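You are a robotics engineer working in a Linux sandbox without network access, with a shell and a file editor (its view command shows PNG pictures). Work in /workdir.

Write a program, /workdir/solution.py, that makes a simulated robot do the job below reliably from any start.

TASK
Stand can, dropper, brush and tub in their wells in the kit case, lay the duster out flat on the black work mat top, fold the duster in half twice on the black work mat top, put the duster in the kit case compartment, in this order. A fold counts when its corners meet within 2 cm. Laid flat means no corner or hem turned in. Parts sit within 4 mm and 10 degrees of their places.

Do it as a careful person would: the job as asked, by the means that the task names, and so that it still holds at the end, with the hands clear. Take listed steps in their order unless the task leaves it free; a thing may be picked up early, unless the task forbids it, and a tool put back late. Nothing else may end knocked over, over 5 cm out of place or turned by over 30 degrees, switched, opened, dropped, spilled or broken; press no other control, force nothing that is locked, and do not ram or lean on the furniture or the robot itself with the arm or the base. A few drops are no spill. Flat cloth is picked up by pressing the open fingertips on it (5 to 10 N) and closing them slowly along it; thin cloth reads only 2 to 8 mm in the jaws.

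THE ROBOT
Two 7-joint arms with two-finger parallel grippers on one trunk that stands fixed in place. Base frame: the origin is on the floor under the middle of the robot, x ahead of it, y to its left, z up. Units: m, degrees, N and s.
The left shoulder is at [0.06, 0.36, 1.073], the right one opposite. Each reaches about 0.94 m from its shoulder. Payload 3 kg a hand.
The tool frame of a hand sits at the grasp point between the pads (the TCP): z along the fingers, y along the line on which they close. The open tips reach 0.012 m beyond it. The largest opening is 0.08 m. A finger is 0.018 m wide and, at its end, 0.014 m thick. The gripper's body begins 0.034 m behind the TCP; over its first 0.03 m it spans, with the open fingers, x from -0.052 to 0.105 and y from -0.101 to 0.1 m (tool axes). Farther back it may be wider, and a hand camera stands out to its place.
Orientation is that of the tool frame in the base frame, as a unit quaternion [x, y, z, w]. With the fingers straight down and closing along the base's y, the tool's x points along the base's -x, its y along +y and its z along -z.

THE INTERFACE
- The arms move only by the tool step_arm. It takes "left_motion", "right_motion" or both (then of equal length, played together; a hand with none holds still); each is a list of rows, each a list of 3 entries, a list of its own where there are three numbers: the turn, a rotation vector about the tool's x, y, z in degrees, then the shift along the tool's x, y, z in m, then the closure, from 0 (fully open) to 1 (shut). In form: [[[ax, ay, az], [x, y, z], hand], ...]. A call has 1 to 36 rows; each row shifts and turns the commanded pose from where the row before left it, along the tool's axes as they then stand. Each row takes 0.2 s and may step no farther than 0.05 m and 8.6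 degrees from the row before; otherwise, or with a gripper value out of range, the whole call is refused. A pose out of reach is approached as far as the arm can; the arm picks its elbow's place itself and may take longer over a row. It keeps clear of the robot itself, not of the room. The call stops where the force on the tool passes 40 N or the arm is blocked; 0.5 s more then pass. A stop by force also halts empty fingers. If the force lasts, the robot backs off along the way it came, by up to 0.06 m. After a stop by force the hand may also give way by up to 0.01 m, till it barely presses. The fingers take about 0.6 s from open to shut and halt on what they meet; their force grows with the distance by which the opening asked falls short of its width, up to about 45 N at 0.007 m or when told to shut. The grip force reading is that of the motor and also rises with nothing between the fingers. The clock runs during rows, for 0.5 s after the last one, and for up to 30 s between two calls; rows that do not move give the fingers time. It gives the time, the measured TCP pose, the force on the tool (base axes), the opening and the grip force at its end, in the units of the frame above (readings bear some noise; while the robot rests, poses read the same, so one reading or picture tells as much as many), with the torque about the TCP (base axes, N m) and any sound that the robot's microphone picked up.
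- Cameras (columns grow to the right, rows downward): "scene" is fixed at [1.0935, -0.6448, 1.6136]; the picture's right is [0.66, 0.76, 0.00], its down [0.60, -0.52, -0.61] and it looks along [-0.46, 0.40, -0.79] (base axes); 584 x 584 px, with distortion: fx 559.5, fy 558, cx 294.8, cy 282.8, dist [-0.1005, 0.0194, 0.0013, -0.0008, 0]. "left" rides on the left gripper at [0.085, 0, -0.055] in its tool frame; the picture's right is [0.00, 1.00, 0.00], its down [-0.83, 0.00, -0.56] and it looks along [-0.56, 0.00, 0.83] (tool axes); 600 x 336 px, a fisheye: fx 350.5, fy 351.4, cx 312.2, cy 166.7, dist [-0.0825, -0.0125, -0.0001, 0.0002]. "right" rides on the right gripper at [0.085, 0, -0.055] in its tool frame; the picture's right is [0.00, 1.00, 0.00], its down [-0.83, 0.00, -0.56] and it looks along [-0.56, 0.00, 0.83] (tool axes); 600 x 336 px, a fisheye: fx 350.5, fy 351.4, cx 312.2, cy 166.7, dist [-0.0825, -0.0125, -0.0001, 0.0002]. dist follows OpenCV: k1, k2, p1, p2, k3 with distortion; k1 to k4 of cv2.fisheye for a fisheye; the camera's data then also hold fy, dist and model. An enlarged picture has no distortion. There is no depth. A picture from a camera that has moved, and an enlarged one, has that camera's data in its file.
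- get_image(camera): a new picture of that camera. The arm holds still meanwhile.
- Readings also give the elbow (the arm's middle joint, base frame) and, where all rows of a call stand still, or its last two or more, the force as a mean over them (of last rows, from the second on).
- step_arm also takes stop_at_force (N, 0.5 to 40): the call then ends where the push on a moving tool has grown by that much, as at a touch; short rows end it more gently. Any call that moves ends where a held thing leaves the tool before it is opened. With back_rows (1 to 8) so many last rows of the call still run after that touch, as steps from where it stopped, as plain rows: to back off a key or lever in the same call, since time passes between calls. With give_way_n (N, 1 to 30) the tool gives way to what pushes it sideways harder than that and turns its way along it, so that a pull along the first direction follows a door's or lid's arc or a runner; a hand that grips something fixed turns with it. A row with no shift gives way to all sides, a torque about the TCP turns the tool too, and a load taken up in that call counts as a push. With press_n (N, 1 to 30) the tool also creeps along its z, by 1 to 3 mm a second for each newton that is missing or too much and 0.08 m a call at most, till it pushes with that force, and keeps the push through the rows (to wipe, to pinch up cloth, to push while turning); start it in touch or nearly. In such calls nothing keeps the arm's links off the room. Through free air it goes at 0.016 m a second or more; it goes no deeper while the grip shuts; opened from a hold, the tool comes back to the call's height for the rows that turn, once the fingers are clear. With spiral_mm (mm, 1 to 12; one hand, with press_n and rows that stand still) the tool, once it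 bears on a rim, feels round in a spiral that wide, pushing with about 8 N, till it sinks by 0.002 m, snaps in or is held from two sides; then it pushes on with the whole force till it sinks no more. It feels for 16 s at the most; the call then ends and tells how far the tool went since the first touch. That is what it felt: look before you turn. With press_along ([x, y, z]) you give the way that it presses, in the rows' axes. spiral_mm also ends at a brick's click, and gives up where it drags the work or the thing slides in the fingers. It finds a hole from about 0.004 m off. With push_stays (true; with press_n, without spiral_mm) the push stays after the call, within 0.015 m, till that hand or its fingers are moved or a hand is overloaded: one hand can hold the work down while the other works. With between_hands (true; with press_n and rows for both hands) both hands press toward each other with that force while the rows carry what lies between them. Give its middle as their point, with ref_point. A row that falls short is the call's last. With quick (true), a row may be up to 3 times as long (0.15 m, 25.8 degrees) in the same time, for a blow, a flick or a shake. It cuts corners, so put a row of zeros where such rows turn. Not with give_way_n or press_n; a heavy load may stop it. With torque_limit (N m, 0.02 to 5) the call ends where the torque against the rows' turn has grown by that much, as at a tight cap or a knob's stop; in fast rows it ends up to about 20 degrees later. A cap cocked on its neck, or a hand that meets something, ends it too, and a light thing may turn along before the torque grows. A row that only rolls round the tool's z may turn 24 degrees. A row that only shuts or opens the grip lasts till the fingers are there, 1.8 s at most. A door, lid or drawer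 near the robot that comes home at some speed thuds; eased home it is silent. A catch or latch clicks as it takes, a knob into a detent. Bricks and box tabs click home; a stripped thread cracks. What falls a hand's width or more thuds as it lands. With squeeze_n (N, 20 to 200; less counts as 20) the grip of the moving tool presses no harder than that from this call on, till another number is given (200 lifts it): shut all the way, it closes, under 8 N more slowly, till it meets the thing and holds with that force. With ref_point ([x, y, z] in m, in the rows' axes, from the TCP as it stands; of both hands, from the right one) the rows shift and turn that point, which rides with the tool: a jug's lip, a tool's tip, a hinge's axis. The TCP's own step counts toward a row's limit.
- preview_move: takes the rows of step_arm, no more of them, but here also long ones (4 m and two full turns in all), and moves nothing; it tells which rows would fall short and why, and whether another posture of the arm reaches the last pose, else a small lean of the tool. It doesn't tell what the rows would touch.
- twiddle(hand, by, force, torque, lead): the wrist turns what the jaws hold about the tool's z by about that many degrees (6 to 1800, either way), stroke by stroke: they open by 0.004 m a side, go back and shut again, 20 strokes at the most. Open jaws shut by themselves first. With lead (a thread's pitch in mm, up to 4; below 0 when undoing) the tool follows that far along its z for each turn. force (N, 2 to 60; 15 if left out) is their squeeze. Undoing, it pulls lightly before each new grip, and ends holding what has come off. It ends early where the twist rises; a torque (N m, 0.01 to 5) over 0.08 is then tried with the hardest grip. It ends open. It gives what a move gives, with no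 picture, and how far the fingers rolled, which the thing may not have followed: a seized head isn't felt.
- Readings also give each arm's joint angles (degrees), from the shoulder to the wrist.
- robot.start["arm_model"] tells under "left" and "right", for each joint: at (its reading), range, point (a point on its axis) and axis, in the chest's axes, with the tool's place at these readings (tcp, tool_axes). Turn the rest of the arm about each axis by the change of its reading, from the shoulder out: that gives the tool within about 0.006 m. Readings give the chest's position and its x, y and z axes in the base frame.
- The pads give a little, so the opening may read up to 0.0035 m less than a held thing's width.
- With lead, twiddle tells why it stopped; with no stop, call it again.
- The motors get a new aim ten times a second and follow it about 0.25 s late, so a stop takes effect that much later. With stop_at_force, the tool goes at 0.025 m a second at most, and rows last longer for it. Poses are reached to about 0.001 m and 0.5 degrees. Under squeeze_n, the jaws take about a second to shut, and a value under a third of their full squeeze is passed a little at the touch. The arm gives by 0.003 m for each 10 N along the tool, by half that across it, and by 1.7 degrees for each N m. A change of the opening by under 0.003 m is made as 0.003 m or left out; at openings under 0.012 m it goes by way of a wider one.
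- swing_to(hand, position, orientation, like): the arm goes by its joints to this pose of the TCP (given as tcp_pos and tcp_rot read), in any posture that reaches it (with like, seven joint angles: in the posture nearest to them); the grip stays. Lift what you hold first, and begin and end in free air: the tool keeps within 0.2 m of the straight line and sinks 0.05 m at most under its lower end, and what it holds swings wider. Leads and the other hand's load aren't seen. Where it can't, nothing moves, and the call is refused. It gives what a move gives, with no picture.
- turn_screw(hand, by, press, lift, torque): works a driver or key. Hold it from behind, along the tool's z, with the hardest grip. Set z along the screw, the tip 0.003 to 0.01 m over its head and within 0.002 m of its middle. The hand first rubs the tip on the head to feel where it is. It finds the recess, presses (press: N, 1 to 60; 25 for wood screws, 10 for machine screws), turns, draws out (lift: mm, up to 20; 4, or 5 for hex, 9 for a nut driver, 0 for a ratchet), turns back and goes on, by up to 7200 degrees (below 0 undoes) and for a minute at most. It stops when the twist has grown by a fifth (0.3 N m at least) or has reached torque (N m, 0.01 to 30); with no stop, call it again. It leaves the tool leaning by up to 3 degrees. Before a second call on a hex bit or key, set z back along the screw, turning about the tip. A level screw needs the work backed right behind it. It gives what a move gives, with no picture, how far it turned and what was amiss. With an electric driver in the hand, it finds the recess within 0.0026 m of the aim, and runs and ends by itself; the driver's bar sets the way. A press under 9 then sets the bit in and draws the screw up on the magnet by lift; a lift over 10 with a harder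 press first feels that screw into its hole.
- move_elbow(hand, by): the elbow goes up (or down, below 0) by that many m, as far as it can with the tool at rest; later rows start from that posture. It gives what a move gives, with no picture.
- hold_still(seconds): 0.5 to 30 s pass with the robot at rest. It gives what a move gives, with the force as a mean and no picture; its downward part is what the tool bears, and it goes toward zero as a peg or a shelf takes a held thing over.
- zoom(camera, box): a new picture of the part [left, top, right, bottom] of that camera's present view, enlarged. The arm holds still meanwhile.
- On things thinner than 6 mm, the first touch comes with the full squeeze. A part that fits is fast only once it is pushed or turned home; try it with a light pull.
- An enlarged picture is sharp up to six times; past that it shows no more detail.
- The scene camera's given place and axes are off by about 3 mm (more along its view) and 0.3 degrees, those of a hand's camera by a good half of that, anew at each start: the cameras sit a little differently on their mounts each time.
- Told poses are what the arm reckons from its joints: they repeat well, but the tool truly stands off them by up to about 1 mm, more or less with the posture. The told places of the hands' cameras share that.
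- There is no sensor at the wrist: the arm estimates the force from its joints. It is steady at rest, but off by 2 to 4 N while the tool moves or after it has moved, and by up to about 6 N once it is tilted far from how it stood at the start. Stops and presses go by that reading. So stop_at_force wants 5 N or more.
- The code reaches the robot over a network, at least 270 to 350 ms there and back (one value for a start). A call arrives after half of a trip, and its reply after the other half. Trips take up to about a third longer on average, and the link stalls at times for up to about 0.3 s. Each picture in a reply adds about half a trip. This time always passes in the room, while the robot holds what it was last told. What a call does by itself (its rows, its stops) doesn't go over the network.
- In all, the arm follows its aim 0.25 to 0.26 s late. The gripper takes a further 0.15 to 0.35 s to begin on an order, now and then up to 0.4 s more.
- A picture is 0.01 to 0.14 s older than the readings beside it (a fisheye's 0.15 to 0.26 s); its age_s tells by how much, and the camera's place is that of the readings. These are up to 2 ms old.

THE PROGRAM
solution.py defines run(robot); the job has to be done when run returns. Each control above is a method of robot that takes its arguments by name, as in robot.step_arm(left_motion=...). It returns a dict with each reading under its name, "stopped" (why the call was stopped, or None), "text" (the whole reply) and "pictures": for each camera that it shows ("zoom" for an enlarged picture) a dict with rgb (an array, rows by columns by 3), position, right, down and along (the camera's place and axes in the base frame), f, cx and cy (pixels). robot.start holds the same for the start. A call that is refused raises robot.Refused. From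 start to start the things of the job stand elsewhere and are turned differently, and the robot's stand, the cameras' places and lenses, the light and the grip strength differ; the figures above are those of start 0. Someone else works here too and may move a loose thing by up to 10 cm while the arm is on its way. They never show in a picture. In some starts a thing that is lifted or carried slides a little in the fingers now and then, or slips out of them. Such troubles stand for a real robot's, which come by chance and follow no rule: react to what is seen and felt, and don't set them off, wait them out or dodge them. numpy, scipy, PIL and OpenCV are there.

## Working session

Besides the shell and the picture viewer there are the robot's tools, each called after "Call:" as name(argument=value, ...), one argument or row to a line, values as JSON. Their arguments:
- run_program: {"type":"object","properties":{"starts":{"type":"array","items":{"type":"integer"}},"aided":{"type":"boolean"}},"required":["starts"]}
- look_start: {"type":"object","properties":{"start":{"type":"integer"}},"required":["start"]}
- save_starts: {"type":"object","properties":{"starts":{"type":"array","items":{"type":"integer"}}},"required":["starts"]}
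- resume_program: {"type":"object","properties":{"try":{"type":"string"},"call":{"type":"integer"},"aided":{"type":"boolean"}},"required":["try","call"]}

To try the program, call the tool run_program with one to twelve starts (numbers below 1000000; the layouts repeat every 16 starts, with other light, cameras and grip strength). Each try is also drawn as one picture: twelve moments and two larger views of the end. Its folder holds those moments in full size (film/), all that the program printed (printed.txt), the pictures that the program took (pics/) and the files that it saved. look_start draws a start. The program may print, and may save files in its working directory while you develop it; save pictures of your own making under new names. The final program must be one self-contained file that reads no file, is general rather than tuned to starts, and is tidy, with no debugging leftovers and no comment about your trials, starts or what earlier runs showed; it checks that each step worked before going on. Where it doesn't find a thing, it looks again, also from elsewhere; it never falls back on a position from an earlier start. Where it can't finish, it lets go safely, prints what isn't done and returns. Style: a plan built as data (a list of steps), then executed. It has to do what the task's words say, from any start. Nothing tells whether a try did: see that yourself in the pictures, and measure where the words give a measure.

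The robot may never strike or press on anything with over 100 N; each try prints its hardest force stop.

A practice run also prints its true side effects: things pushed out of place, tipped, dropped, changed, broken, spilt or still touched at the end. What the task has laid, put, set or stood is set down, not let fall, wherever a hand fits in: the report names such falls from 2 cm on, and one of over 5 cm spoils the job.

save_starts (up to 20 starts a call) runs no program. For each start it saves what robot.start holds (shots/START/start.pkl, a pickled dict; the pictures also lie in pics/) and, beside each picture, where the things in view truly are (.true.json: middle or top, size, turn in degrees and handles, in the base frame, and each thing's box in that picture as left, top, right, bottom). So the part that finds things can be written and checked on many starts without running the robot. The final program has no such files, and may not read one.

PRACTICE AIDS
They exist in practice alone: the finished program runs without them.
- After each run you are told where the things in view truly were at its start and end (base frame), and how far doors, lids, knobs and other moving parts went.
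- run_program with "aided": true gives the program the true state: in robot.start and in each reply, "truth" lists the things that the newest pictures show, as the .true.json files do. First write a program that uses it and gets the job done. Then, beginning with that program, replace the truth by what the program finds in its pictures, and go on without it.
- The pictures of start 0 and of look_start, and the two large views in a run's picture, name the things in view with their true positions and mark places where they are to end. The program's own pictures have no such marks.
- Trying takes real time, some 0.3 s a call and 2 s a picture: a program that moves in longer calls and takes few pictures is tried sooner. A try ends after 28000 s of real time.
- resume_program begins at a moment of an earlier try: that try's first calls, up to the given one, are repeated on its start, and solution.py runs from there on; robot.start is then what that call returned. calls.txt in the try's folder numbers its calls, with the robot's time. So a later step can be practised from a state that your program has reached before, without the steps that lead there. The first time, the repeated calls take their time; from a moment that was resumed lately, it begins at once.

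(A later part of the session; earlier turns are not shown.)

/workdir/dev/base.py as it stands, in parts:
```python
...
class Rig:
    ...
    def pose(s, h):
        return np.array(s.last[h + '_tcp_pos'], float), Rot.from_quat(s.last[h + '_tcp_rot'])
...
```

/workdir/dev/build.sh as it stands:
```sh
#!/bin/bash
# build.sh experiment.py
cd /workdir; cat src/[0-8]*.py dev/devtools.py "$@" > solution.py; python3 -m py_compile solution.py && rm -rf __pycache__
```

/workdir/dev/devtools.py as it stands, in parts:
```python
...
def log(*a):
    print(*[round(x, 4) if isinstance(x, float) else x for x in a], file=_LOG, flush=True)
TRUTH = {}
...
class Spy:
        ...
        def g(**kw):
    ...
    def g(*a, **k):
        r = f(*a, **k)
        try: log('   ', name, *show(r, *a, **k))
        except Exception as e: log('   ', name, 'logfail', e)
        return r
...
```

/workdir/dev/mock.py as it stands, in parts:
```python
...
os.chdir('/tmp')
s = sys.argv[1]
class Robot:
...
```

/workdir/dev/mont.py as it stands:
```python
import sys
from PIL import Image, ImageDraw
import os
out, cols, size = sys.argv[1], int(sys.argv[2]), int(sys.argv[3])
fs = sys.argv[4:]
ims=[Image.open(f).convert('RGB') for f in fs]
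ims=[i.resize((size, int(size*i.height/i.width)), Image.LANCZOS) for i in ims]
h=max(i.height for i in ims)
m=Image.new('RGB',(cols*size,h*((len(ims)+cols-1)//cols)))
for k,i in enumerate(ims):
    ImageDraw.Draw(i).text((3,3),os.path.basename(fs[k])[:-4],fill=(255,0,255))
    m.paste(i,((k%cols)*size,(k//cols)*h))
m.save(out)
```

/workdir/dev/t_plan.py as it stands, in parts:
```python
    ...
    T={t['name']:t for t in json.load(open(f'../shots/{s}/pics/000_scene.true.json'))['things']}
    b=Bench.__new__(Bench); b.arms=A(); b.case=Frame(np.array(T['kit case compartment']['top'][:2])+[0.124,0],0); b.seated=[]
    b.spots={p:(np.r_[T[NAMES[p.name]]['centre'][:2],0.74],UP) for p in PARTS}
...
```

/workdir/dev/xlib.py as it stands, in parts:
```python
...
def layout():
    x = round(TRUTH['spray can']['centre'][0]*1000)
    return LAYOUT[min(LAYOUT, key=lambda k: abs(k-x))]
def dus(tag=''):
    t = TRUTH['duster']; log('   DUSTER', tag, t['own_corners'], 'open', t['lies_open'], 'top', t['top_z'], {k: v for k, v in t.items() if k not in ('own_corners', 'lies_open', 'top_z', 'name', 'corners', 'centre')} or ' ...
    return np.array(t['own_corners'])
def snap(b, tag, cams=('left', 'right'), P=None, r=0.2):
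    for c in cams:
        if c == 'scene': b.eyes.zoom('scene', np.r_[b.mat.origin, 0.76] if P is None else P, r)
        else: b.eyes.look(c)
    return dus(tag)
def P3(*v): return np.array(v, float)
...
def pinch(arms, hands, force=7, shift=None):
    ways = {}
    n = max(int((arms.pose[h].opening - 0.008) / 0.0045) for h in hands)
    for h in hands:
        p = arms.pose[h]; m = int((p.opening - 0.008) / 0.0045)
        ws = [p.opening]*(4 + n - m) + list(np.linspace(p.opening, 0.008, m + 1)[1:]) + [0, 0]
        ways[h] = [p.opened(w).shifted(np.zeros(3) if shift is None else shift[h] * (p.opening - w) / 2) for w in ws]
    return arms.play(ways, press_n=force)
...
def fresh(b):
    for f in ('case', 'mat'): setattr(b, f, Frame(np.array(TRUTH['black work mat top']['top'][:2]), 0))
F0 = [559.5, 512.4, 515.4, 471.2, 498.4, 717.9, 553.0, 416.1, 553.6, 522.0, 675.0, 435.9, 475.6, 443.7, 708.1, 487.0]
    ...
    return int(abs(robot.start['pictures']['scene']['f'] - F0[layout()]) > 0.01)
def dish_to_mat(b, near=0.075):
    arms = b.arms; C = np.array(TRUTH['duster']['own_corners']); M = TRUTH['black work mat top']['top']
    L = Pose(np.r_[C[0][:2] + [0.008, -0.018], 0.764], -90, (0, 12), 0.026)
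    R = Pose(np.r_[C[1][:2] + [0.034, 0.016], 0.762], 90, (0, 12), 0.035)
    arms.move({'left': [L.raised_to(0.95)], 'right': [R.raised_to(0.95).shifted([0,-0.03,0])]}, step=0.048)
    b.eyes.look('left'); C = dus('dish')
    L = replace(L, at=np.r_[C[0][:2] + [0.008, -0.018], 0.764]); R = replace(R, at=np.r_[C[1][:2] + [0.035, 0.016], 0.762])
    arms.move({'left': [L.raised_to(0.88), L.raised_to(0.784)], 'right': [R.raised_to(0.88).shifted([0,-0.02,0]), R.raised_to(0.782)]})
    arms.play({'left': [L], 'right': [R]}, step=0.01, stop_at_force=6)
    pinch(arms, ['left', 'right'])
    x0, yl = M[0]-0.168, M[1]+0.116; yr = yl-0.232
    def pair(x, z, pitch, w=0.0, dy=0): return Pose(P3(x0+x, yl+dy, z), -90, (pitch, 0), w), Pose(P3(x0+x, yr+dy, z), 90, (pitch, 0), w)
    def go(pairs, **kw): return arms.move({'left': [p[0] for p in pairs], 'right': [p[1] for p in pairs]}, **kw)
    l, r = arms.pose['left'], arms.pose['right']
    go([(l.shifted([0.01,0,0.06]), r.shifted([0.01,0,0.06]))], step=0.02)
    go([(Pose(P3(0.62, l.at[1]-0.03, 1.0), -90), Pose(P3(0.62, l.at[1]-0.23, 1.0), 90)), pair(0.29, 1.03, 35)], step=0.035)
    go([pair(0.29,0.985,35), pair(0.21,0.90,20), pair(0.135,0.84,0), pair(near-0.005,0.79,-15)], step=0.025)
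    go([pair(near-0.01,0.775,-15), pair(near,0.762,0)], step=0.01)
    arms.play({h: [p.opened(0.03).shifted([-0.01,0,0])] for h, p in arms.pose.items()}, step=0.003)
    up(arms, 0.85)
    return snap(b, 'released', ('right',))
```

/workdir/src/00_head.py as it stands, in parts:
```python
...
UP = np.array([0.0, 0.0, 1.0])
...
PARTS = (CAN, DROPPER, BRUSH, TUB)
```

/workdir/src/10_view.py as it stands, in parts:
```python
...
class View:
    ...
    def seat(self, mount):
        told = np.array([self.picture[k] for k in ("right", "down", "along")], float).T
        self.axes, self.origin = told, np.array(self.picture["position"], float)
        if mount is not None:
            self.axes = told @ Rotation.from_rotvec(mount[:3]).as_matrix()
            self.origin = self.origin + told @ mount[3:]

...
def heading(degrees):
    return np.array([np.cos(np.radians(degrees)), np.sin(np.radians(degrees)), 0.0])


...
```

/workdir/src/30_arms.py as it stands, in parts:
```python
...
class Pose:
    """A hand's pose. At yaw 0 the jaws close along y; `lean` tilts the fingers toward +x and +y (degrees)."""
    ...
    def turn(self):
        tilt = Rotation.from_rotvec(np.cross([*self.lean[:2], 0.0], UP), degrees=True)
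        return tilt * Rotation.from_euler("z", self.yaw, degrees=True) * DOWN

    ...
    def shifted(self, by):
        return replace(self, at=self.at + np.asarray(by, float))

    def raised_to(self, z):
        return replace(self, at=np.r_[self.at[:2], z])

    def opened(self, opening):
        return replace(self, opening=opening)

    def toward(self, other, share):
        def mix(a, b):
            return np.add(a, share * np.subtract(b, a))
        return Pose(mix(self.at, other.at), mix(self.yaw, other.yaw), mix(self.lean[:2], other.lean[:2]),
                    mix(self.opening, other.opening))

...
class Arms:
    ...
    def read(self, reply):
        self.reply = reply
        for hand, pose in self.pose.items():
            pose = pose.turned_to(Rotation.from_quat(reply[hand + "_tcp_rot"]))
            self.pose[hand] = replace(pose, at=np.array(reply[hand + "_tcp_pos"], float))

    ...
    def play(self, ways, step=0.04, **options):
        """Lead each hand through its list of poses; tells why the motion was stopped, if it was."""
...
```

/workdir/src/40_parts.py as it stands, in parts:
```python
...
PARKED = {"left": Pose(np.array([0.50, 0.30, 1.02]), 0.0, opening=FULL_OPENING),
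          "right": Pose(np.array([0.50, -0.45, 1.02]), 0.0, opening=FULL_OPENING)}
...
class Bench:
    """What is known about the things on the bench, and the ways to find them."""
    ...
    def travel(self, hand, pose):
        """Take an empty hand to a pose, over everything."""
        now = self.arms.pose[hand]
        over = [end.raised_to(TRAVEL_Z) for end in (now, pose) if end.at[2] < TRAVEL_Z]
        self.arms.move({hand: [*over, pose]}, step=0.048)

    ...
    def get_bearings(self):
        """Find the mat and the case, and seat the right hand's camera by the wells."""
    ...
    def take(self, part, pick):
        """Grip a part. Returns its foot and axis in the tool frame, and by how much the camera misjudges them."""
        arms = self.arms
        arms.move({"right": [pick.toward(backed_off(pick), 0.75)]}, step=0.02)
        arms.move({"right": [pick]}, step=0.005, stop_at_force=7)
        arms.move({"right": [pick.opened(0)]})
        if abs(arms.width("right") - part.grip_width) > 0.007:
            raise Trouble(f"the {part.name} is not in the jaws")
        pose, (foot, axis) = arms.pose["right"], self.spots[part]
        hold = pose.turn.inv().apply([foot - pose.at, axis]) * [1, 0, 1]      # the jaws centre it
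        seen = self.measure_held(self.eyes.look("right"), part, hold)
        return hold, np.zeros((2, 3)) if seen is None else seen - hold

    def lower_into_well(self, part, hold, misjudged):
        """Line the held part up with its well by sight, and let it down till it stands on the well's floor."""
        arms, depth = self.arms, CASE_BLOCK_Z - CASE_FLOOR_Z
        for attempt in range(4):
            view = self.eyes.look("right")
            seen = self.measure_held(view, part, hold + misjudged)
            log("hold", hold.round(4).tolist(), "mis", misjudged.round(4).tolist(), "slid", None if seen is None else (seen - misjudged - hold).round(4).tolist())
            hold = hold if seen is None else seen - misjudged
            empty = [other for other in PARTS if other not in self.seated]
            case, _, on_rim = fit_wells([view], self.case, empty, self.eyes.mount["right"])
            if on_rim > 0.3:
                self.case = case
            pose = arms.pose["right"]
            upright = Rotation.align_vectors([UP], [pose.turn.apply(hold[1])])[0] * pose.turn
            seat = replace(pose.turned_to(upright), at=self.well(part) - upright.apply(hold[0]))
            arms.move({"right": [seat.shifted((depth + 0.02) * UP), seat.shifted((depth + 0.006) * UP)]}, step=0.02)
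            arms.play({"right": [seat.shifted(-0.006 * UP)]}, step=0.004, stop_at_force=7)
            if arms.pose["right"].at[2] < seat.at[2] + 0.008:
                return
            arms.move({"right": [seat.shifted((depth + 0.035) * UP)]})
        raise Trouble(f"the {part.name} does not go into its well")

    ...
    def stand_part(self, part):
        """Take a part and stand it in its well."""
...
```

View /tmp/a.png

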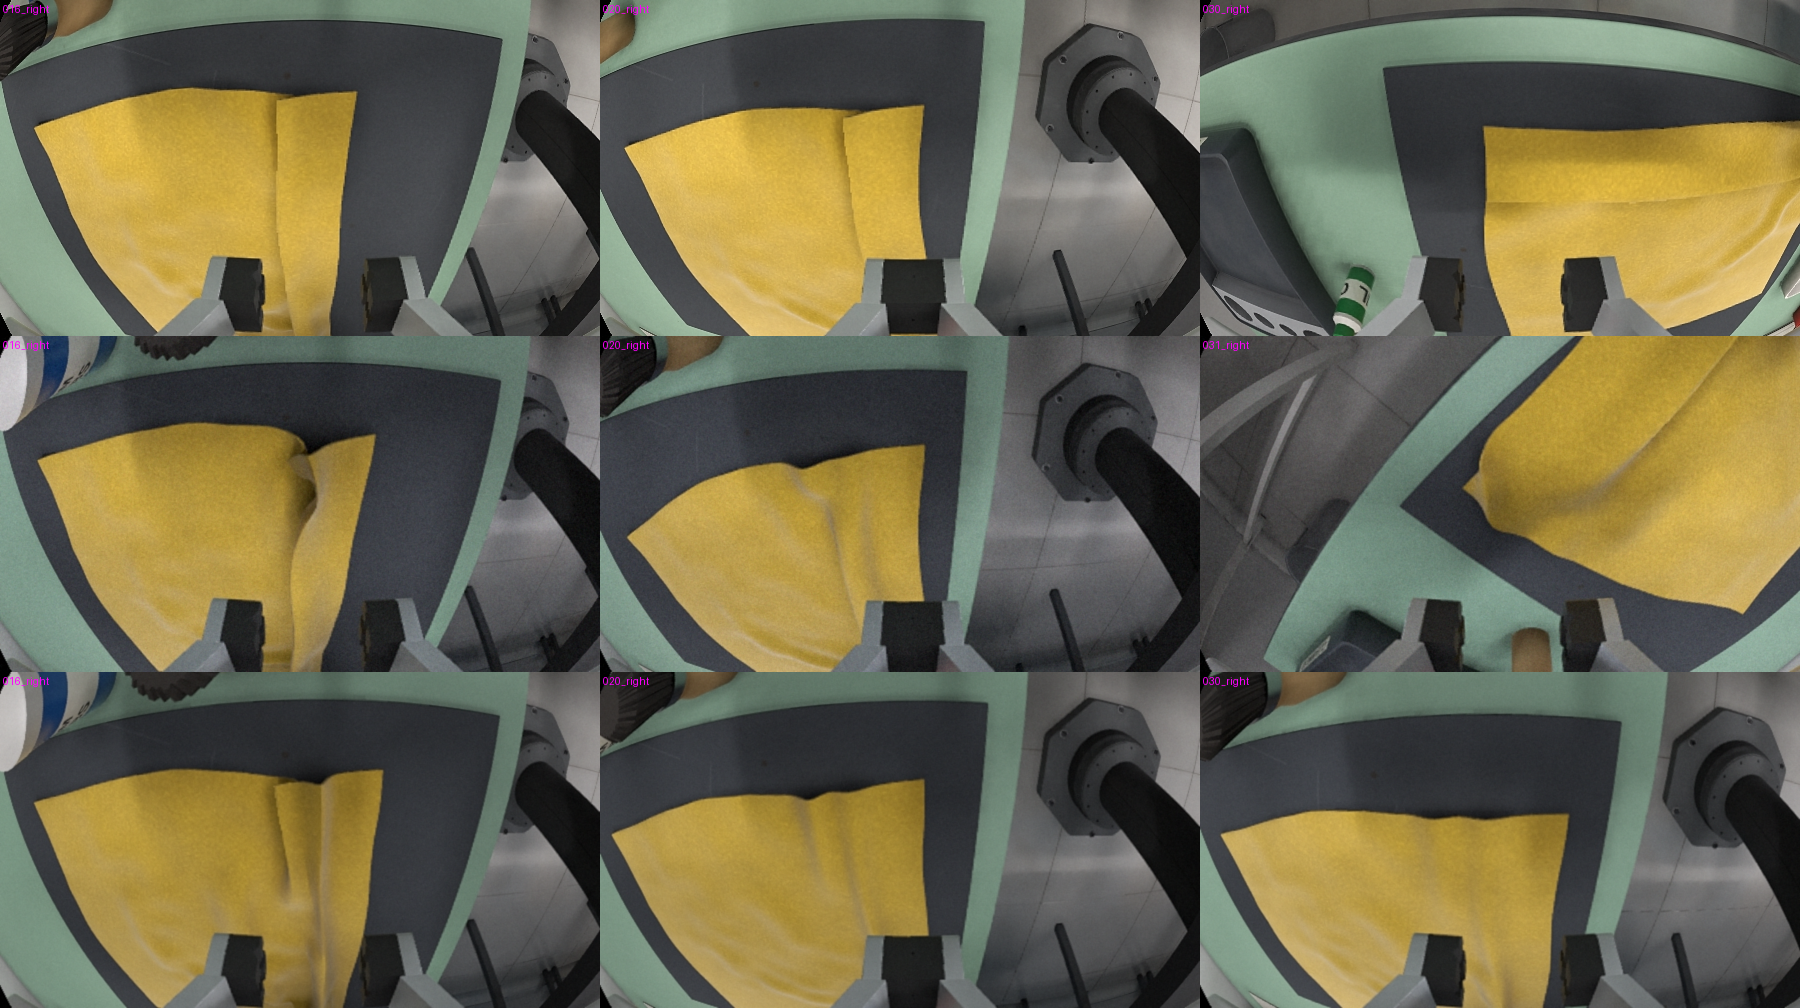

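```bash
cd /workdir; python3 - <<'E'
p='src/40_parts.py'; s=open(p).read()
s=s.replace('''        hold = pose.turn.inv().apply([foot - pose.at, axis]) * [1, 0, 1]      # the jaws centre it
''','''        hold = pose.turn.inv().apply([foot - pose.at, axis])
        hold[0, 1] = -hold[1, 1] * part.grip_height     # the jaws centre it
''')
s=s.replace('''            hold = hold if seen is None else seen - misjudged
''','''            if seen is not None and (np.linalg.norm(seen - misjudged - hold, axis=1) > (0.003, 0.04)).any():
                hold = seen - misjudged     # it has slid in the jaws
''')
s=s.replace('''            if arms.pose["right"].at[2] < seat.at[2] + 0.008:
                return
''','''            if arms.pose["right"].at[2] > seat.at[2] + 0.008:
                down = arms.pose["right"].turn.inv().apply(-UP).tolist()
                arms.play({"right": [arms.pose["right"]] * 3}, press_n=8, spiral_mm=5, press_along=down)
            if arms.pose["right"].at[2] < seat.at[2] + 0.008:
                return
''')
s=s.replace("for attempt in range(4):\n            view","for _ in range(3):\n            view")
open(p,'w').write(s)
p='dev/xlib.py'; s=open(p).read()
s=s.replace("def dish_to_mat(b, near=0.075)","def dish_to_mat(b, near=0.07)")
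s+='''
def parts(b):
    try:
        b.get_bearings()
        for p in PARTS:
            log('=====', p.name)
            b.stand_part(p)
    except Exception as e:
        log(traceback.format_exc()); print('FAIL', repr(e))
        raise
    log('===== cloth')
    b.travel('right', b.arms.pose['right'].raised_to(0.95))
def grab(b, G, inward, force=7):
    b.arms.play({h: [g.raised_to(max(0.84, b.arms.pose[h].at[2])), g.raised_to(0.80), g.raised_to(g.at[2] + 0.012), g] for h, g in G.items()})
    pinch(b.arms, list(G), force, inward)
    return {h: b.arms.pose[h] for h in G}
def near_corners(b, C, gap, lap):
    inward = {'left': heading(-45), 'right': heading(45)}
    G = {h: Pose(np.r_[c[:2], 0.7575] + inward[h]*(lap+gap/2), y, (0,0), gap) for h, c, y in (('left', C[0], -135), ('right', C[1], 135))}
    return grab(b, G, inward)
def release(b, outward, w, sweep):
    ways = {}
    for h, o in outward.items():
        p = b.arms.pose[h]
        ways[h] = [p.opened(w*k/4).shifted(o*w*k/8) for k in (1,2,3,4)]
        p = ways[h][-1]
        ways[h] += [p] + [p.shifted(o*sweep*k/4) for k in (1,2,3,4)] + [p.shifted(o*sweep + UP*0.025), p.shifted(o*sweep + UP*0.1)]
    b.arms.play(ways)
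'''
open(p,'w').write(s)
E
cat > dev/x_c3.py <<'E'
def cloth(b, V):
    arms = b.arms; M = np.array(TRUTH['black work mat top']['top']); x0 = M[0]-0.168
    gap, lap = V['pinch']; e = (gap+lap)*0.707
    C = dish_to_mat(b)
    log('===== pass 2')
    B = near_corners(b, C, gap, lap)
    half = 0.133 - e + 0.002
    def pair(x, z, lean, turn, y=M[1]): return {'left': Pose(P3(x, y+half, z), -90-turn, (lean,0)), 'right': Pose(P3(x, y-half, z), 90+turn, (lean,0))}
    def go(pairs, **kw): return arms.play({h: [p[h] for p in pairs] for h in ('left', 'right')}, **kw)
    go([{h: p.shifted([0.01,0,0.04]) for h, p in B.items()}], step=0.02)
    snap(b, 'pinched')
    far = x0+0.30; near = far-0.266+e; L = 0.266-e
    go([pair(x0+0.12, 0.92, 10, 0), pair(far, 1.02, 35, 0)], step=0.035)
    snap(b, 'hang', ('scene',), P3(0.85, M[1], 0.88))
    go([pair(far, 0.755+L, 35, 0), pair(far-0.36*L, 0.76+0.68*L, 20, 0), pair(far-0.7*L, 0.76+0.36*L, 5, 15), pair(near, 0.76+0.06*L, 0, 45), pair(near-0.008, 0.760, 0, 45)], step=0.02)
    snap(b, 'down')
    release(b, {'left': heading(135), 'right': heading(-135)}, 0.036, 0.0)
    C = snap(b, 'flat', ('left', 'right', 'scene'))
    print(V, 'flat', TRUTH['duster']['lies_open'], C.tolist())
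    log('===== fold 1')
    B = near_corners(b, C, gap, lap)
    x = (B['left'].at[0] + B['right'].at[0])/2; y = (B['left'].at[1] + B['right'].at[1])/2
    R = 0.133 - e
    go([pair(x+0.005, 0.80, 0, 30, y), pair(x, 0.755+R, 0, 0, y)], step=0.02)
    C = snap(b, 'lifted', ('left', 'right', 'scene'))
    T = {'left': Pose(np.r_[C[3][:2] - heading(45)[:2]*(gap+lap-V['over']), 0.763], -45), 'right': Pose(np.r_[C[2][:2] - heading(-45)[:2]*(gap+lap-V['over']), 0.763], 45)}
    A = dict(arms.pose)
    def arc(p, t, k): return replace(p.toward(t, np.sin(k)), at=np.r_[p.at[:2] + (t.at[:2]-p.at[:2])*np.sin(k), t.at[2] + (p.at[2]-t.at[2])*np.cos(k)*0.9])
    go([{h: arc(A[h], T[h], k) for h in A} for k in np.radians([20, 40, 60, 75, 90])], step=0.015)
    snap(b, 'laid')
    release(b, {'left': heading(45), 'right': heading(-45)}, 0.02, V['sweep'])
    C = snap(b, 'fold1', ('left', 'right', 'scene'))
    print('fold1', (C[0]-C[3]).round(3), (C[1]-C[2]).round(3))
    log('===== fold 2')
    b.travel('left', PARKED['left'])
    cr, cl_ = (C[1]+C[2])/2, (C[0]+C[3])/2
    g2, back = 0.034, V['back']
    edge = min(C[1][1], C[2][1])
    G = Pose(P3(cr[0]-back, edge + g2/2 - 0.002, 0.759), 0, (0,0), g2)
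    p = grab(b, {'right': G}, {'right': heading(90)})['right']
    arms.play({'right': [p.shifted([0,0.01,0.04])]}, step=0.02)
    snap(b, 'pinched2', ('right', 'scene'))
    t = replace(p, at=P3(cl_[0]-back, cl_[1]-g2+V['over'], 0.766))
    mid, rad = (p.at+t.at)/2, np.linalg.norm(p.at-t.at)/2
    arms.play({'right': [replace(p, at=mid - (t.at-p.at)/2*np.cos(k) + UP*0.85*rad*np.sin(k)) for k in np.radians([40,65,90])]}, step=0.015)
    snap(b, 'top2', ('right', 'scene'))
    arms.play({'right': [replace(p, at=mid - (t.at-p.at)/2*np.cos(k) + UP*0.85*rad*np.sin(k)) for k in np.radians([115,140,160,180])]}, step=0.015)
    snap(b, 'laid2', ('right',))
    release(b, {'right': heading(90)}, 0.02, V['sweep'])
    C = snap(b, 'fold2', ('right', 'scene'))
    print('fold2', (C - C.mean(0)).round(3).tolist())
    log('===== carry')
    c = C.mean(0); tip = c + heading(45)*max((C-c)@heading(45)); g3 = 0.045
    G = Pose(np.r_[tip[:2], 0.762] - heading(45)*(g3/2-0.003), -45, (0,0), g3)
    p = grab(b, {'right': G}, {'right': heading(-135)})['right']
    arms.play({'right': [p.shifted(heading(-135)*0.02+UP*0.05)]}, step=0.02)
    snap(b, 'pinched3', ('right', 'scene'))
    K = np.array(TRUTH['kit case compartment']['top'])
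    end = Pose(np.r_[K[:2], 0.768] + heading(135)*(0.094-g3), 45)
    top = end.shifted(heading(-45)*0.12 + UP*0.19)
    arms.play({'right': [p.shifted(heading(-135)*0.08+UP*0.2), top]}, step=0.03)
    snap(b, 'hang3', ('scene',), K+[0,0,0.1])
    arms.play({'right': [top.raised_to(0.90), end.shifted(UP*0.01), end]}, step=0.02)
    release(b, {'right': heading(135)}, 0.03, 0.0)
    C = snap(b, 'end', ('right', 'scene'), K)
    print('end', (C - C.mean(0)).round(3).tolist())
VAR = {5: dict(pinch=(0.028,0.002), sweep=0.0, over=0.0, back=0.066), 11: dict(pinch=(0.034,0.004), sweep=0.035, over=0.0, back=0.066),
       8: dict(pinch=(0.028,0.002), sweep=0.035, over=0.0, back=0.04), 13: dict(pinch=(0.034,0.004), sweep=0.0, over=0.0, back=0.02)}
def run(robot):
    b = Bench(Spy(robot)); V = VAR[layout()]
    try:
        if 'MOCK' in globals(): fresh(b)
        else: parts(b)
        cloth(b, V)
    except Exception as e:
        log(traceback.format_exc()); print('FAIL', repr(e))
E
sed -i 's/^s = sys.argv\[1\]/s = sys.argv[1]; MOCK = True/' dev/mock.py; dev/build.sh dev/xlib.py dev/x_c3.py; python3 dev/mock.py 5 | cut -c1-100
```

```text
{'pinch': (0.028, 0.002), 'sweep': 0.0, 'over': 0.0, 'back': 0.066} flat 0.54 [[0.582, 0.23, 0.746],
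fold1 [-0.192 -0.003  0.001] [-0.21  -0.005  0.   ]
fold2 [[-0.093, 0.09, 0.001], [-0.109, -0.094, -0.0], [0.102, -0.089, -0.0], [0.1, 0.092, -0.0]]
end [[-0.093, 0.09, 0.001], [-0.109, -0.094, -0.0], [0.102, -0.089, -0.0], [0.1, 0.092, -0.0]]
```

Call:
run_program(
  starts=[5,8,11,13],
  aided=true,
)

```text
start 5: the program ran to its end; ended at 235 s after 137 calls; force stops 0; side effects: none; picture: runs/012_start5/film.png
truly, at the start (base frame, m): spray can middle [0.881, -0.376, 0.794], turned 160.0 degrees; oil dropper middle [0.586, -0.354, 0.777], turned 40.0 degrees; dusting brush middle [0.667, -0.329, 0.786], turned -104.0 degrees; swab tub middle [0.732, -0.362, 0.779], turned -95.0 degrees; duster middle [0.668, 0.14, 0.756], its own corners [[0.582, 0.23, 0.746], [0.566, 0.047, 0.745], [0.776, 0.052, 0.745], [0.774, 0.233, 0.745]], 54% lying open; black work mat top top [0.73, -0.145, 0.742], turned -90.0 degrees; kit case compartment top [0.675, -0.517, 0.744], turned -90.0 degrees; rag dish middle [0.67, 0.14, 0.751], turned -89.0 degrees; new battery middle [0.62, 0.288, 0.771], turned -82.0 degrees; thick lens middle [0.718, 0.36, 0.85], turned -90.0 degrees; reflector cup middle [0.718, 0.36, 0.833], turned -90.0 degrees; lantern head middle [0.718, 0.36, 0.825], turned -90.0 degrees; kit case middle [0.71, -0.517, 0.757], turned -90.0 degrees
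truly, at the end (base frame, m): spray can middle [0.799, -0.446, 0.798], turned 159.0 degrees; dusting brush middle [0.799, -0.532, 0.789], turned -74.0 degrees; swab tub middle [0.8, -0.584, 0.783], turned -55.0 degrees; duster middle [0.755, -0.228, 0.75], its own corners [[0.821, -0.21, 0.751], [0.589, -0.256, 0.743], [0.833, -0.344, 0.741], [0.852, -0.145, 0.743]], 54% lying open; black work mat top top [0.73, -0.145, 0.742], turned -90.0 degrees; kit case compartment top [0.675, -0.517, 0.744], turned -90.0 degrees; new battery middle [0.62, 0.288, 0.771], turned -82.0 degrees; thick lens middle [0.718, 0.36, 0.85], turned -90.0 degrees; reflector cup middle [0.718, 0.36, 0.833], turned -90.0 degrees; lantern head middle [0.718, 0.36, 0.825], turned -90.0 degrees; lantern body middle [0.718, 0.36, 0.769], turned -90.0 degrees; kit case middle [0.71, -0.517, 0.757], turned -90.0 degrees; rag dish middle [0.67, 0.14, 0.751], turned -89.0 degrees; scrap tray middle [0.862, 0.26, 0.755], turned -90.0 degrees
{'pinch': (0.028, 0.002), 'sweep': 0.0, 'over': 0.0, 'back': 0.066} flat 0.53 [[0.822, -0.211, 0.756], [0.588, -0.255, 0.743], [0.83, -0.344, 0.741], [0.852, -0.145, 0.743]]
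fold1 [-0.03  -0.066  0.013] [-0.242  0.089  0.002]
fold2 [[0.047, 0.029, 0.007], [-0.185, -0.017, -0.001], [0.059, -0.105, -0.003], [0.078, 0.094, -0.001]]
end [[0.047, 0.029, 0.007], [-0.185, -0.017, -0.001], [0.059, -0.105, -0.003], [0.078, 0.094, -0.001]]

start 8: the program ran to its end; ended at 121 s after 76 calls; force stops 0; side effects: none; picture: runs/012_start8/film.png
truly, at the start (base frame, m): spray can middle [0.843, -0.365, 0.794], turned -91.0 degrees; oil dropper middle [0.934, -0.328, 0.777], turned 92.0 degrees; dusting brush middle [0.694, -0.348, 0.785], turned 26.0 degrees; swab tub middle [0.785, -0.347, 0.779], turned -89.0 degrees; duster middle [0.676, 0.14, 0.756], its own corners [[0.595, 0.234, 0.746], [0.568, 0.053, 0.745], [0.778, 0.045, 0.745], [0.787, 0.226, 0.745]], 54% lying open; black work mat top top [0.73, -0.145, 0.742], turned -90.0 degrees; kit case compartment top [0.675, -0.517, 0.744], turned -90.0 degrees; rag dish middle [0.678, 0.139, 0.751], turned -92.0 degrees; new battery middle [0.62, 0.288, 0.771], turned -82.0 degrees; thick lens middle [0.718, 0.36, 0.85], turned -90.0 degrees; lantern head middle [0.718, 0.36, 0.825], turned -90.0 degrees; lantern body middle [0.718, 0.36, 0.769], turned -90.0 degrees
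truly, at the end (base frame, m): spray can middle [0.798, -0.445, 0.798], turned -98.0 degrees; oil dropper middle [0.798, -0.49, 0.781], turned 141.0 degrees; dusting brush middle [0.798, -0.532, 0.789], turned 55.0 degrees; swab tub middle [0.799, -0.583, 0.783], turned -79.0 degrees; duster middle [0.676, 0.14, 0.756], its own corners [[0.595, 0.234, 0.746], [0.568, 0.053, 0.745], [0.778, 0.045, 0.745], [0.787, 0.226, 0.745]], 54% lying open; black work mat top top [0.73, -0.145, 0.742], turned -90.0 degrees; kit case compartment top [0.674, -0.517, 0.744], turned -90.0 degrees; kit case middle [0.709, -0.517, 0.757], turned -90.0 degrees; new battery middle [0.62, 0.288, 0.771], turned -82.0 degrees; thick lens middle [0.718, 0.36, 0.85], turned -90.0 degrees; lantern head middle [0.718, 0.36, 0.825], turned -90.0 degrees; lantern body middle [0.718, 0.36, 0.769], turned -90.0 degrees; rag dish middle [0.678, 0.139, 0.751], turned -92.0 degrees
FAIL Trouble('the tub does not sit in its well')
FAIL Trouble('the tub does not sit in its well')

start 11: the program ran to its end; ended at 37 s after 21 calls; force stops 0; side effects: none; picture: runs/012_start11/film.png
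truly, at the start (base frame, m): spray can middle [0.803, -0.343, 0.794], turned 94.0 degrees; oil dropper middle [0.587, -0.369, 0.777], turned 26.0 degrees; dusting brush middle [0.918, -0.423, 0.785], turned -123.0 degrees; swab tub middle [0.673, -0.356, 0.779], turned 119.0 degrees; duster middle [0.677, 0.127, 0.756], its own corners [[0.593, 0.219, 0.746], [0.572, 0.036, 0.745], [0.783, 0.037, 0.745], [0.785, 0.218, 0.745]], 52% lying open; black work mat top top [0.73, -0.145, 0.742], turned -90.0 degrees; kit case compartment top [0.675, -0.517, 0.744], turned -90.0 degrees; rag dish middle [0.679, 0.127, 0.751], turned -90.0 degrees; new battery middle [0.62, 0.288, 0.771], turned -82.0 degrees; kit case middle [0.71, -0.517, 0.757], turned -90.0 degrees; thick lens middle [0.718, 0.36, 0.85], turned -90.0 degrees; reflector cup middle [0.718, 0.36, 0.833], turned -90.0 degrees; lantern head middle [0.718, 0.36, 0.825], turned -90.0 degrees; scrap tray middle [0.862, 0.26, 0.755], turned -90.0 degrees; sponge middle [0.2, -0.67, 0.776]; lantern body middle [0.718, 0.36, 0.769], turned -90.0 degrees
truly, at the end (base frame, m): spray can middle [0.869, -0.377, 0.759], turned 100.0 degrees; oil dropper middle [0.587, -0.369, 0.777], turned 26.0 degrees; dusting brush middle [0.918, -0.423, 0.785], turned -123.0 degrees; swab tub middle [0.673, -0.356, 0.779], turned 119.0 degrees; duster middle [0.677, 0.127, 0.756], its own corners [[0.593, 0.219, 0.746], [0.572, 0.036, 0.745], [0.783, 0.037, 0.745], [0.785, 0.218, 0.745]], 52% lying open; black work mat top top [0.73, -0.145, 0.742], turned -90.0 degrees; kit case compartment top [0.675, -0.517, 0.744], turned -90.0 degrees; kit case middle [0.71, -0.517, 0.757], turned -90.0 degrees; new battery middle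 [0.62, 0.288, 0.771], turned -82.0 degrees; thick lens middle [0.718, 0.36, 0.85], turned -90.0 degrees; reflector cup middle [0.718, 0.36, 0.833], turned -90.0 degrees; lantern head middle [0.718, 0.36, 0.825], turned -90.0 degrees; lantern body middle [0.718, 0.36, 0.769], turned -90.0 degrees; rag dish middle [0.679, 0.127, 0.751], turned -90.0 degrees
FAIL Trouble('stopped in row 7 (right hand): the held thing left the tool; the commanded pose is now the measured one')
FAIL Trouble('stopped in row 7 (right hand): the held thing left the tool; the commanded pose is now the measured one')

start 13: the program ran to its end; ended at 182 s after 72 calls; force stops 0; side effects: ck brush is still touched; picture: runs/012_start13/film.png
truly, at the start (base frame, m): spray can middle [0.882, -0.387, 0.794], turned -176.0 degrees; oil dropper middle [0.614, -0.378, 0.777], turned 47.0 degrees; dusting brush middle [0.673, -0.355, 0.785], turned -101.0 degrees; swab tub middle [0.764, -0.35, 0.779], turned -75.0 degrees; duster middle [0.667, 0.151, 0.756], its own corners [[0.585, 0.244, 0.746], [0.561, 0.062, 0.745], [0.771, 0.059, 0.745], [0.777, 0.24, 0.745]], 54% lying open; black work mat top top [0.73, -0.145, 0.742], turned -90.0 degrees; kit case compartment top [0.675, -0.517, 0.744], turned -90.0 degrees; rag dish middle [0.67, 0.151, 0.751], turned -91.0 degrees; new battery middle [0.62, 0.288, 0.771], turned -82.0 degrees; thick lens middle [0.718, 0.36, 0.85], turned -90.0 degrees; reflector cup middle [0.718, 0.36, 0.833], turned -90.0 degrees; lantern head middle [0.718, 0.36, 0.825], turned -90.0 degrees; kit case middle [0.71, -0.517, 0.757], turned -90.0 degrees; lantern body middle [0.718, 0.36, 0.769], turned -90.0 degrees; scrap tray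 middle [0.862, 0.26, 0.755], turned -90.0 degrees
truly, at the end (base frame, m): spray can middle [0.801, -0.457, 0.798], turned -177.0 degrees; oil dropper middle [0.8, -0.501, 0.781], turned 117.0 degrees; dusting brush middle [0.803, -0.532, 0.845], turned -64.0 degrees; swab tub middle [0.764, -0.35, 0.779], turned -75.0 degrees; duster middle [0.667, 0.151, 0.756], its own corners [[0.585, 0.244, 0.746], [0.561, 0.062, 0.745], [0.771, 0.059, 0.745], [0.777, 0.24, 0.745]], 54% lying open; black work mat top top [0.73, -0.145, 0.742], turned -90.0 degrees; kit case compartment top [0.676, -0.526, 0.744], turned -91.0 degrees; kit case middle [0.711, -0.527, 0.757], turned -91.0 degrees; new battery middle [0.62, 0.288, 0.771], turned -82.0 degrees; thick lens middle [0.718, 0.36, 0.85], turned -90.0 degrees; reflector cup middle [0.718, 0.36, 0.833], turned -90.0 degrees; lantern head middle [0.718, 0.36, 0.825], turned -90.0 degrees; lantern body middle [0.718, 0.36, 0.769], turned -90.0 degrees; rag dish middle [0.67, 0.151, 0.751], turned -91.0 degrees
FAIL Trouble('the brush does not go into its well')
FAIL Trouble('the brush does not go into its well')
```

```bash
cd /workdir; echo 11; tail -n 22 runs/012_start11/log.txt | grep -E "^#|fit" | cut -c1-250; echo 8; awk '/===== tub/,/Traceback/' runs/012_start8/log.txt | tail -8 | cut -c1-250; echo 13;  awk '/===== brush/,/Traceback/' runs/012_start13/log.txt | grep -E "fit_|hold|touch|spiral|extra" | awk '/fit_part/{n++; if(n>2 && (n-3)%4!=0) next} {print}' | cut -c1-330 | head -22; grep -c spiral runs/012_*/log.txt
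```

```text
11
8
    fit_wells [ 0.7984 -0.514 ] 0.14 0.6
#72 t=114.3 real=186 r2   | r [0.7987, -0.5819, 0.8415] F[-0.2, -1.7, 0.2] w0.046 g44.2
#73 t=117.2 real=190 r10,stop_at_force=7 STOP row 10 (right hand): touch  | r [0.7989, -0.5825, 0.8151] F[0.2, -0.2, 1.3] w0.046 g44.2
#74 t=118.4 real=191 r1   | r [0.7988, -0.5825, 0.815] F[0.4, -0.1, 1.1] w0.056 g0.0
#75 t=120.1 real=193 r4   | r [0.7979, -0.5807, 0.8738] F[0.5, -0.7, 0.1] w0.056 g0.1
#76 zoom camera=right,box=[208, 52, 412, 257]
    fit_part tub [ 0.7984 -0.5838  0.7492] [-0.3  0.8] 0.95 err [-0.8 -0.2  4.5] tilt 0
Traceback (most recent call last):
13
    fit_part brush [ 0.6729 -0.3548  0.7396] [-0.4 -0.1] 0.83 err [-0.3  0.1 -0.4] tilt 0
    fit_part brush [ 0.6734 -0.3547  0.7392] [-0.7 -0.1] 0.89 err [-0.2  0.2 -0.8] tilt 0
    fit_part brush [ 0.6741 -0.3544  0.7393] [-0.7 -0.7] 0.85 err [-0.4  0.  -1.7] tilt 1
    fit_part brush [ 0.8019 -0.5345  0.8039] [ 0.2 -0.5] 0.86 err [-0.9 -0.9 -1.1] tilt 1
hold [[0.0001, 0.0002, 0.0789], [0.0051, -0.0025, -1.0]] mis [[-0.001, 0.0005, 0.0005], [-0.0027, -0.01, 0.0001]] slid [[0.0008, 0.0001, -0.0004], [0.0089, -0.0012, 0.0001]]
    fit_wells [ 0.8062 -0.5248] -4.23 0.1
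#60 t=120.3 real=196 r10,stop_at_force=7 STOP row 3 (right hand): touch  | r [0.8025, -0.5347, 0.8486] F[-1.3, 1.0, 1.4] w0.0266 g22.8
#61 t=137.7 real=222 r3,press_n=8,spiral_mm=5,press_along=[-0.004276453304059194, -0.0058066155012553074, 0.9999739972437078]   | r [0.801, -0.5395, 0.845] F[4.0, -3.0, 4.8] w0.0256 g22.8
    extra {'the right tool went since the first touch': [-0.002, -0.0048, -0.0032]}
    fit_part brush [ 0.8029 -0.5329  0.8013] [0.6 0. ] 0.75 err [-0.6 -0.9 -2.7] tilt 3
hold [[0.0001, 0.0002, 0.0789], [0.0051, -0.0025, -1.0]] mis [[-0.001, 0.0005, 0.0005], [-0.0027, -0.01, 0.0001]] slid [[-0.0045, -0.0015, -0.0039], [0.0712, 0.0208, 0.0027]]
    fit_wells [ 0.8029 -0.5204] -1.83 0.12
#65 t=142.1 real=231 r10,stop_at_force=7 STOP row 3 (right hand): touch  | r [0.8031, -0.5341, 0.8453] F[0.7, 0.9, 1.1] w0.0256 g23.9
#66 t=159.5 real=259 r3,press_n=8,spiral_mm=5,press_along=[-0.07596113662767176, -0.019159746536269732, 0.9969266822765345]   | r [0.8083, -0.5361, 0.8415] F[-0.1, 3.2, 9.4] w0.0245 g23.4
    extra {'the right tool went since the first touch': [0.0045, -0.0022, -0.0039]}
    fit_part brush [ 0.8034 -0.5342  0.7969] [-2.  -2.2] 0.76 err [-1.1 -2.  -6.2] tilt 1
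hold [[-0.0044, -0.0013, 0.075], [0.0763, 0.0182, -0.9973]] mis [[-0.001, 0.0005, 0.0005], [-0.0027, -0.01, 0.0001]] slid [[-0.0015, -0.001, -0.0059], [0.025, 0.0077, 0.0023]]
    fit_wells [ 0.805  -0.5248] -3.71 0.12
#70 t=163.7 real=266 r10,stop_at_force=7 STOP row 3 (right hand): touch  | r [0.8027, -0.5336, 0.8417] F[-0.8, 1.6, 2.2] w0.0245 g22.6
#71 t=181.1 real=298 r3,press_n=8,spiral_mm=5,press_along=[-0.09610055591971889, -0.022276818998343655, 0.995122317349599]   | r [0.8039, -0.5394, 0.84] F[1.4, 2.0, 6.8] w0.0245 g23.4
    extra {'the right tool went since the first touch': [0.0002, -0.0058, -0.0016]}
runs/012_start11/log.txt:0
runs/012_start13/log.txt:5
runs/012_start5/log.txt:0
runs/012_start8/log.txt:0
```

```bash
cd /workdir; awk '/===== cloth/,/===== fold 1/' runs/012_start5/log.txt | grep -v -E "get_image|zoom" | cut -c1-220; python3 dev/mont.py /tmp/a.png 4 450 $(ls runs/012_start5/pics/*.png | awk -F/ '$NF>"098"' | head -12)
```

```text
===== cloth
#73 t=120.7 real=195 r3   | r [0.7993, -0.5856, 0.95] F[-0.2, -1.5, -1.7] w0.0559 g0.1
#74 t=124.5 real=199 l14,r14   | l [0.5898, 0.2124, 0.9504] F[0.8, 1.1, 0.5] w0.026 g0.2 | r [0.5994, 0.0324, 0.9478] F[-1.2, -2.2, -0.7] w0.0348 g0.1
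   DUSTER dish [[0.582, 0.23, 0.746], [0.566, 0.047, 0.745], [0.776, 0.052, 0.745], [0.774, 0.233, 0.745]] open 0.54 top 0.79 
#76 t=127.3 real=204 l5,r5   | l [0.5908, 0.212, 0.7838] F[0.1, 0.8, 1.1] w0.026 g0.0 | r [0.601, 0.0626, 0.7821] F[-0.4, -0.3, -1.0] w0.0348 g0.1
#77 t=129.8 real=210 l3,r3,stop_at_force=6   | l [0.5894, 0.2124, 0.7641] F[1.5, -0.2, 1.4] w0.026 g0.0 | r [0.6007, 0.0631, 0.7625] F[-0.9, -2.7, 0.8] w0.0348 g0.0
#78 t=139.9 real=241 l12,r12,press_n=7   | l [0.5901, 0.2136, 0.7592] F[1.2, 0.8, 7.0] w0.0041 g9.5 | r [0.602, 0.0657, 0.7591] F[-2.0, -0.7, 8.3] w0.0024 g19.2
#79 t=141.6 real=248 l4,r4   | l [0.5993, 0.2146, 0.8148] F[0.9, 1.8, 1.2] w0.0041 g8.5 | r [0.6112, 0.0647, 0.8141] F[-1.3, -1.2, -1.3] w0.0024 g19.9
#80 t=146.5 real=264 l16,r16   | l [0.8517, -0.0306, 1.0317] F[0.0, 0.2, 0.4] w0.0039 g8.9 | r [0.8517, -0.2599, 1.0321] F[-1.7, -3.5, 0.1] w0.0024 g19.6
#81 t=151.1 real=281 l15,r15   | l [0.6266, -0.0274, 0.7904] F[2.1, -0.1, 1.5] w0.0037 g8.6 | r [0.6271, -0.2601, 0.7896] F[0.9, -0.9, -0.6] w0.0024 g19.4
#82 t=152.9 real=289 l5,r5   | l [0.6321, -0.0289, 0.7632] F[1.0, -0.4, 4.2] w0.0041 g9.2 | r [0.6314, -0.2617, 0.7624] F[-1.7, -2.1, 0.2] w0.0024 g19.3
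#83 t=154.5 real=294 l4,r4   | l [0.6224, -0.0287, 0.7617] F[1.7, 0.4, 2.3] w0.0299 g0.0 | r [0.6225, -0.2616, 0.7626] F[0.9, -1.4, -1.5] w0.0299 g0.0
#84 t=155.9 real=298 l3,r3   | l [0.6218, -0.0284, 0.8498] F[1.6, -0.4, 0.3] w0.0299 g0.1 | r [0.6219, -0.2625, 0.8485] F[0.1, 0.0, -2.4] w0.0299 g0.0
   DUSTER released [[0.589, -0.02, 0.744], [0.577, -0.279, 0.743], [0.831, -0.262, 0.75], [0.806, 0.003, 0.743]] open 0.9 top 0.771 
===== pass 2
#86 t=160.2 real=306 l11,r11   | l [0.6009, -0.0316, 0.7577] F[2.5, 0.8, 0.7] w0.0281 g0.1 | r [0.5882, -0.2672, 0.7584] F[-0.4, -1.1, -0.2] w0.0299 g0.1
#87 t=163.6 real=317 l10,r10,press_n=7   | l [0.6113, -0.0417, 0.7558] F[-0.5, 2.5, 6.9] w0.0 g20.1 | r [0.5994, -0.2572, 0.7556] F[-4.7, -4.2, 9.7] w0.0022 g18.5
#88 t=165.0 real=321 l3,r3   | l [0.6206, -0.0414, 0.792] F[0.8, 0.5, -0.7] w0.0 g19.6 | r [0.6087, -0.2564, 0.7916] F[-0.8, -1.7, -2.5] w0.0022 g18.7
   DUSTER pinched [[0.558, -0.026, 0.747], [0.598, -0.253, 0.772], [0.829, -0.26, 0.75], [0.805, 0.004, 0.743]] open 0.92 top 0.787 
#91 t=169.6 real=337 l13,r13   | l [0.8619, -0.0329, 1.0198] F[0.6, 1.4, 1.1] w0.0 g19.2 | r [0.8603, -0.2575, 1.0205] F[-0.5, -0.8, -1.8] w0.0022 g18.4
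   DUSTER hang [[0.828, -0.21, 0.785], [0.867, -0.247, 1.001], [0.933, -0.304, 0.79], [0.854, -0.144, 0.743]] open 0.18 top 1.017 
#93 t=175.2 real=357 l21,r21   | l [0.6106, -0.0329, 0.7597] F[0.8, 0.4, 2.1] w0.0 g19.6 | r [0.6104, -0.2572, 0.7593] F[0.4, -1.2, 1.1] w0.002 g18.3
   DUSTER down [[0.823, -0.211, 0.755], [0.599, -0.256, 0.743], [0.831, -0.344, 0.741], [0.852, -0.145, 0.743]] open 0.52 top 0.783 
#96 t=179.4 real=371 l12,r12   | l [0.5978, -0.0197, 0.8585] F[0.8, 1.4, -0.5] w0.036 g0.0 | r [0.5972, -0.2711, 0.8587] F[-1.5, -1.6, -1.3] w0.0357 g0.0
   DUSTER flat [[0.822, -0.211, 0.756], [0.588, -0.255, 0.743], [0.83, -0.344, 0.741], [0.852, -0.145, 0.743]] open 0.53 top 0.783 
===== fold 1
```

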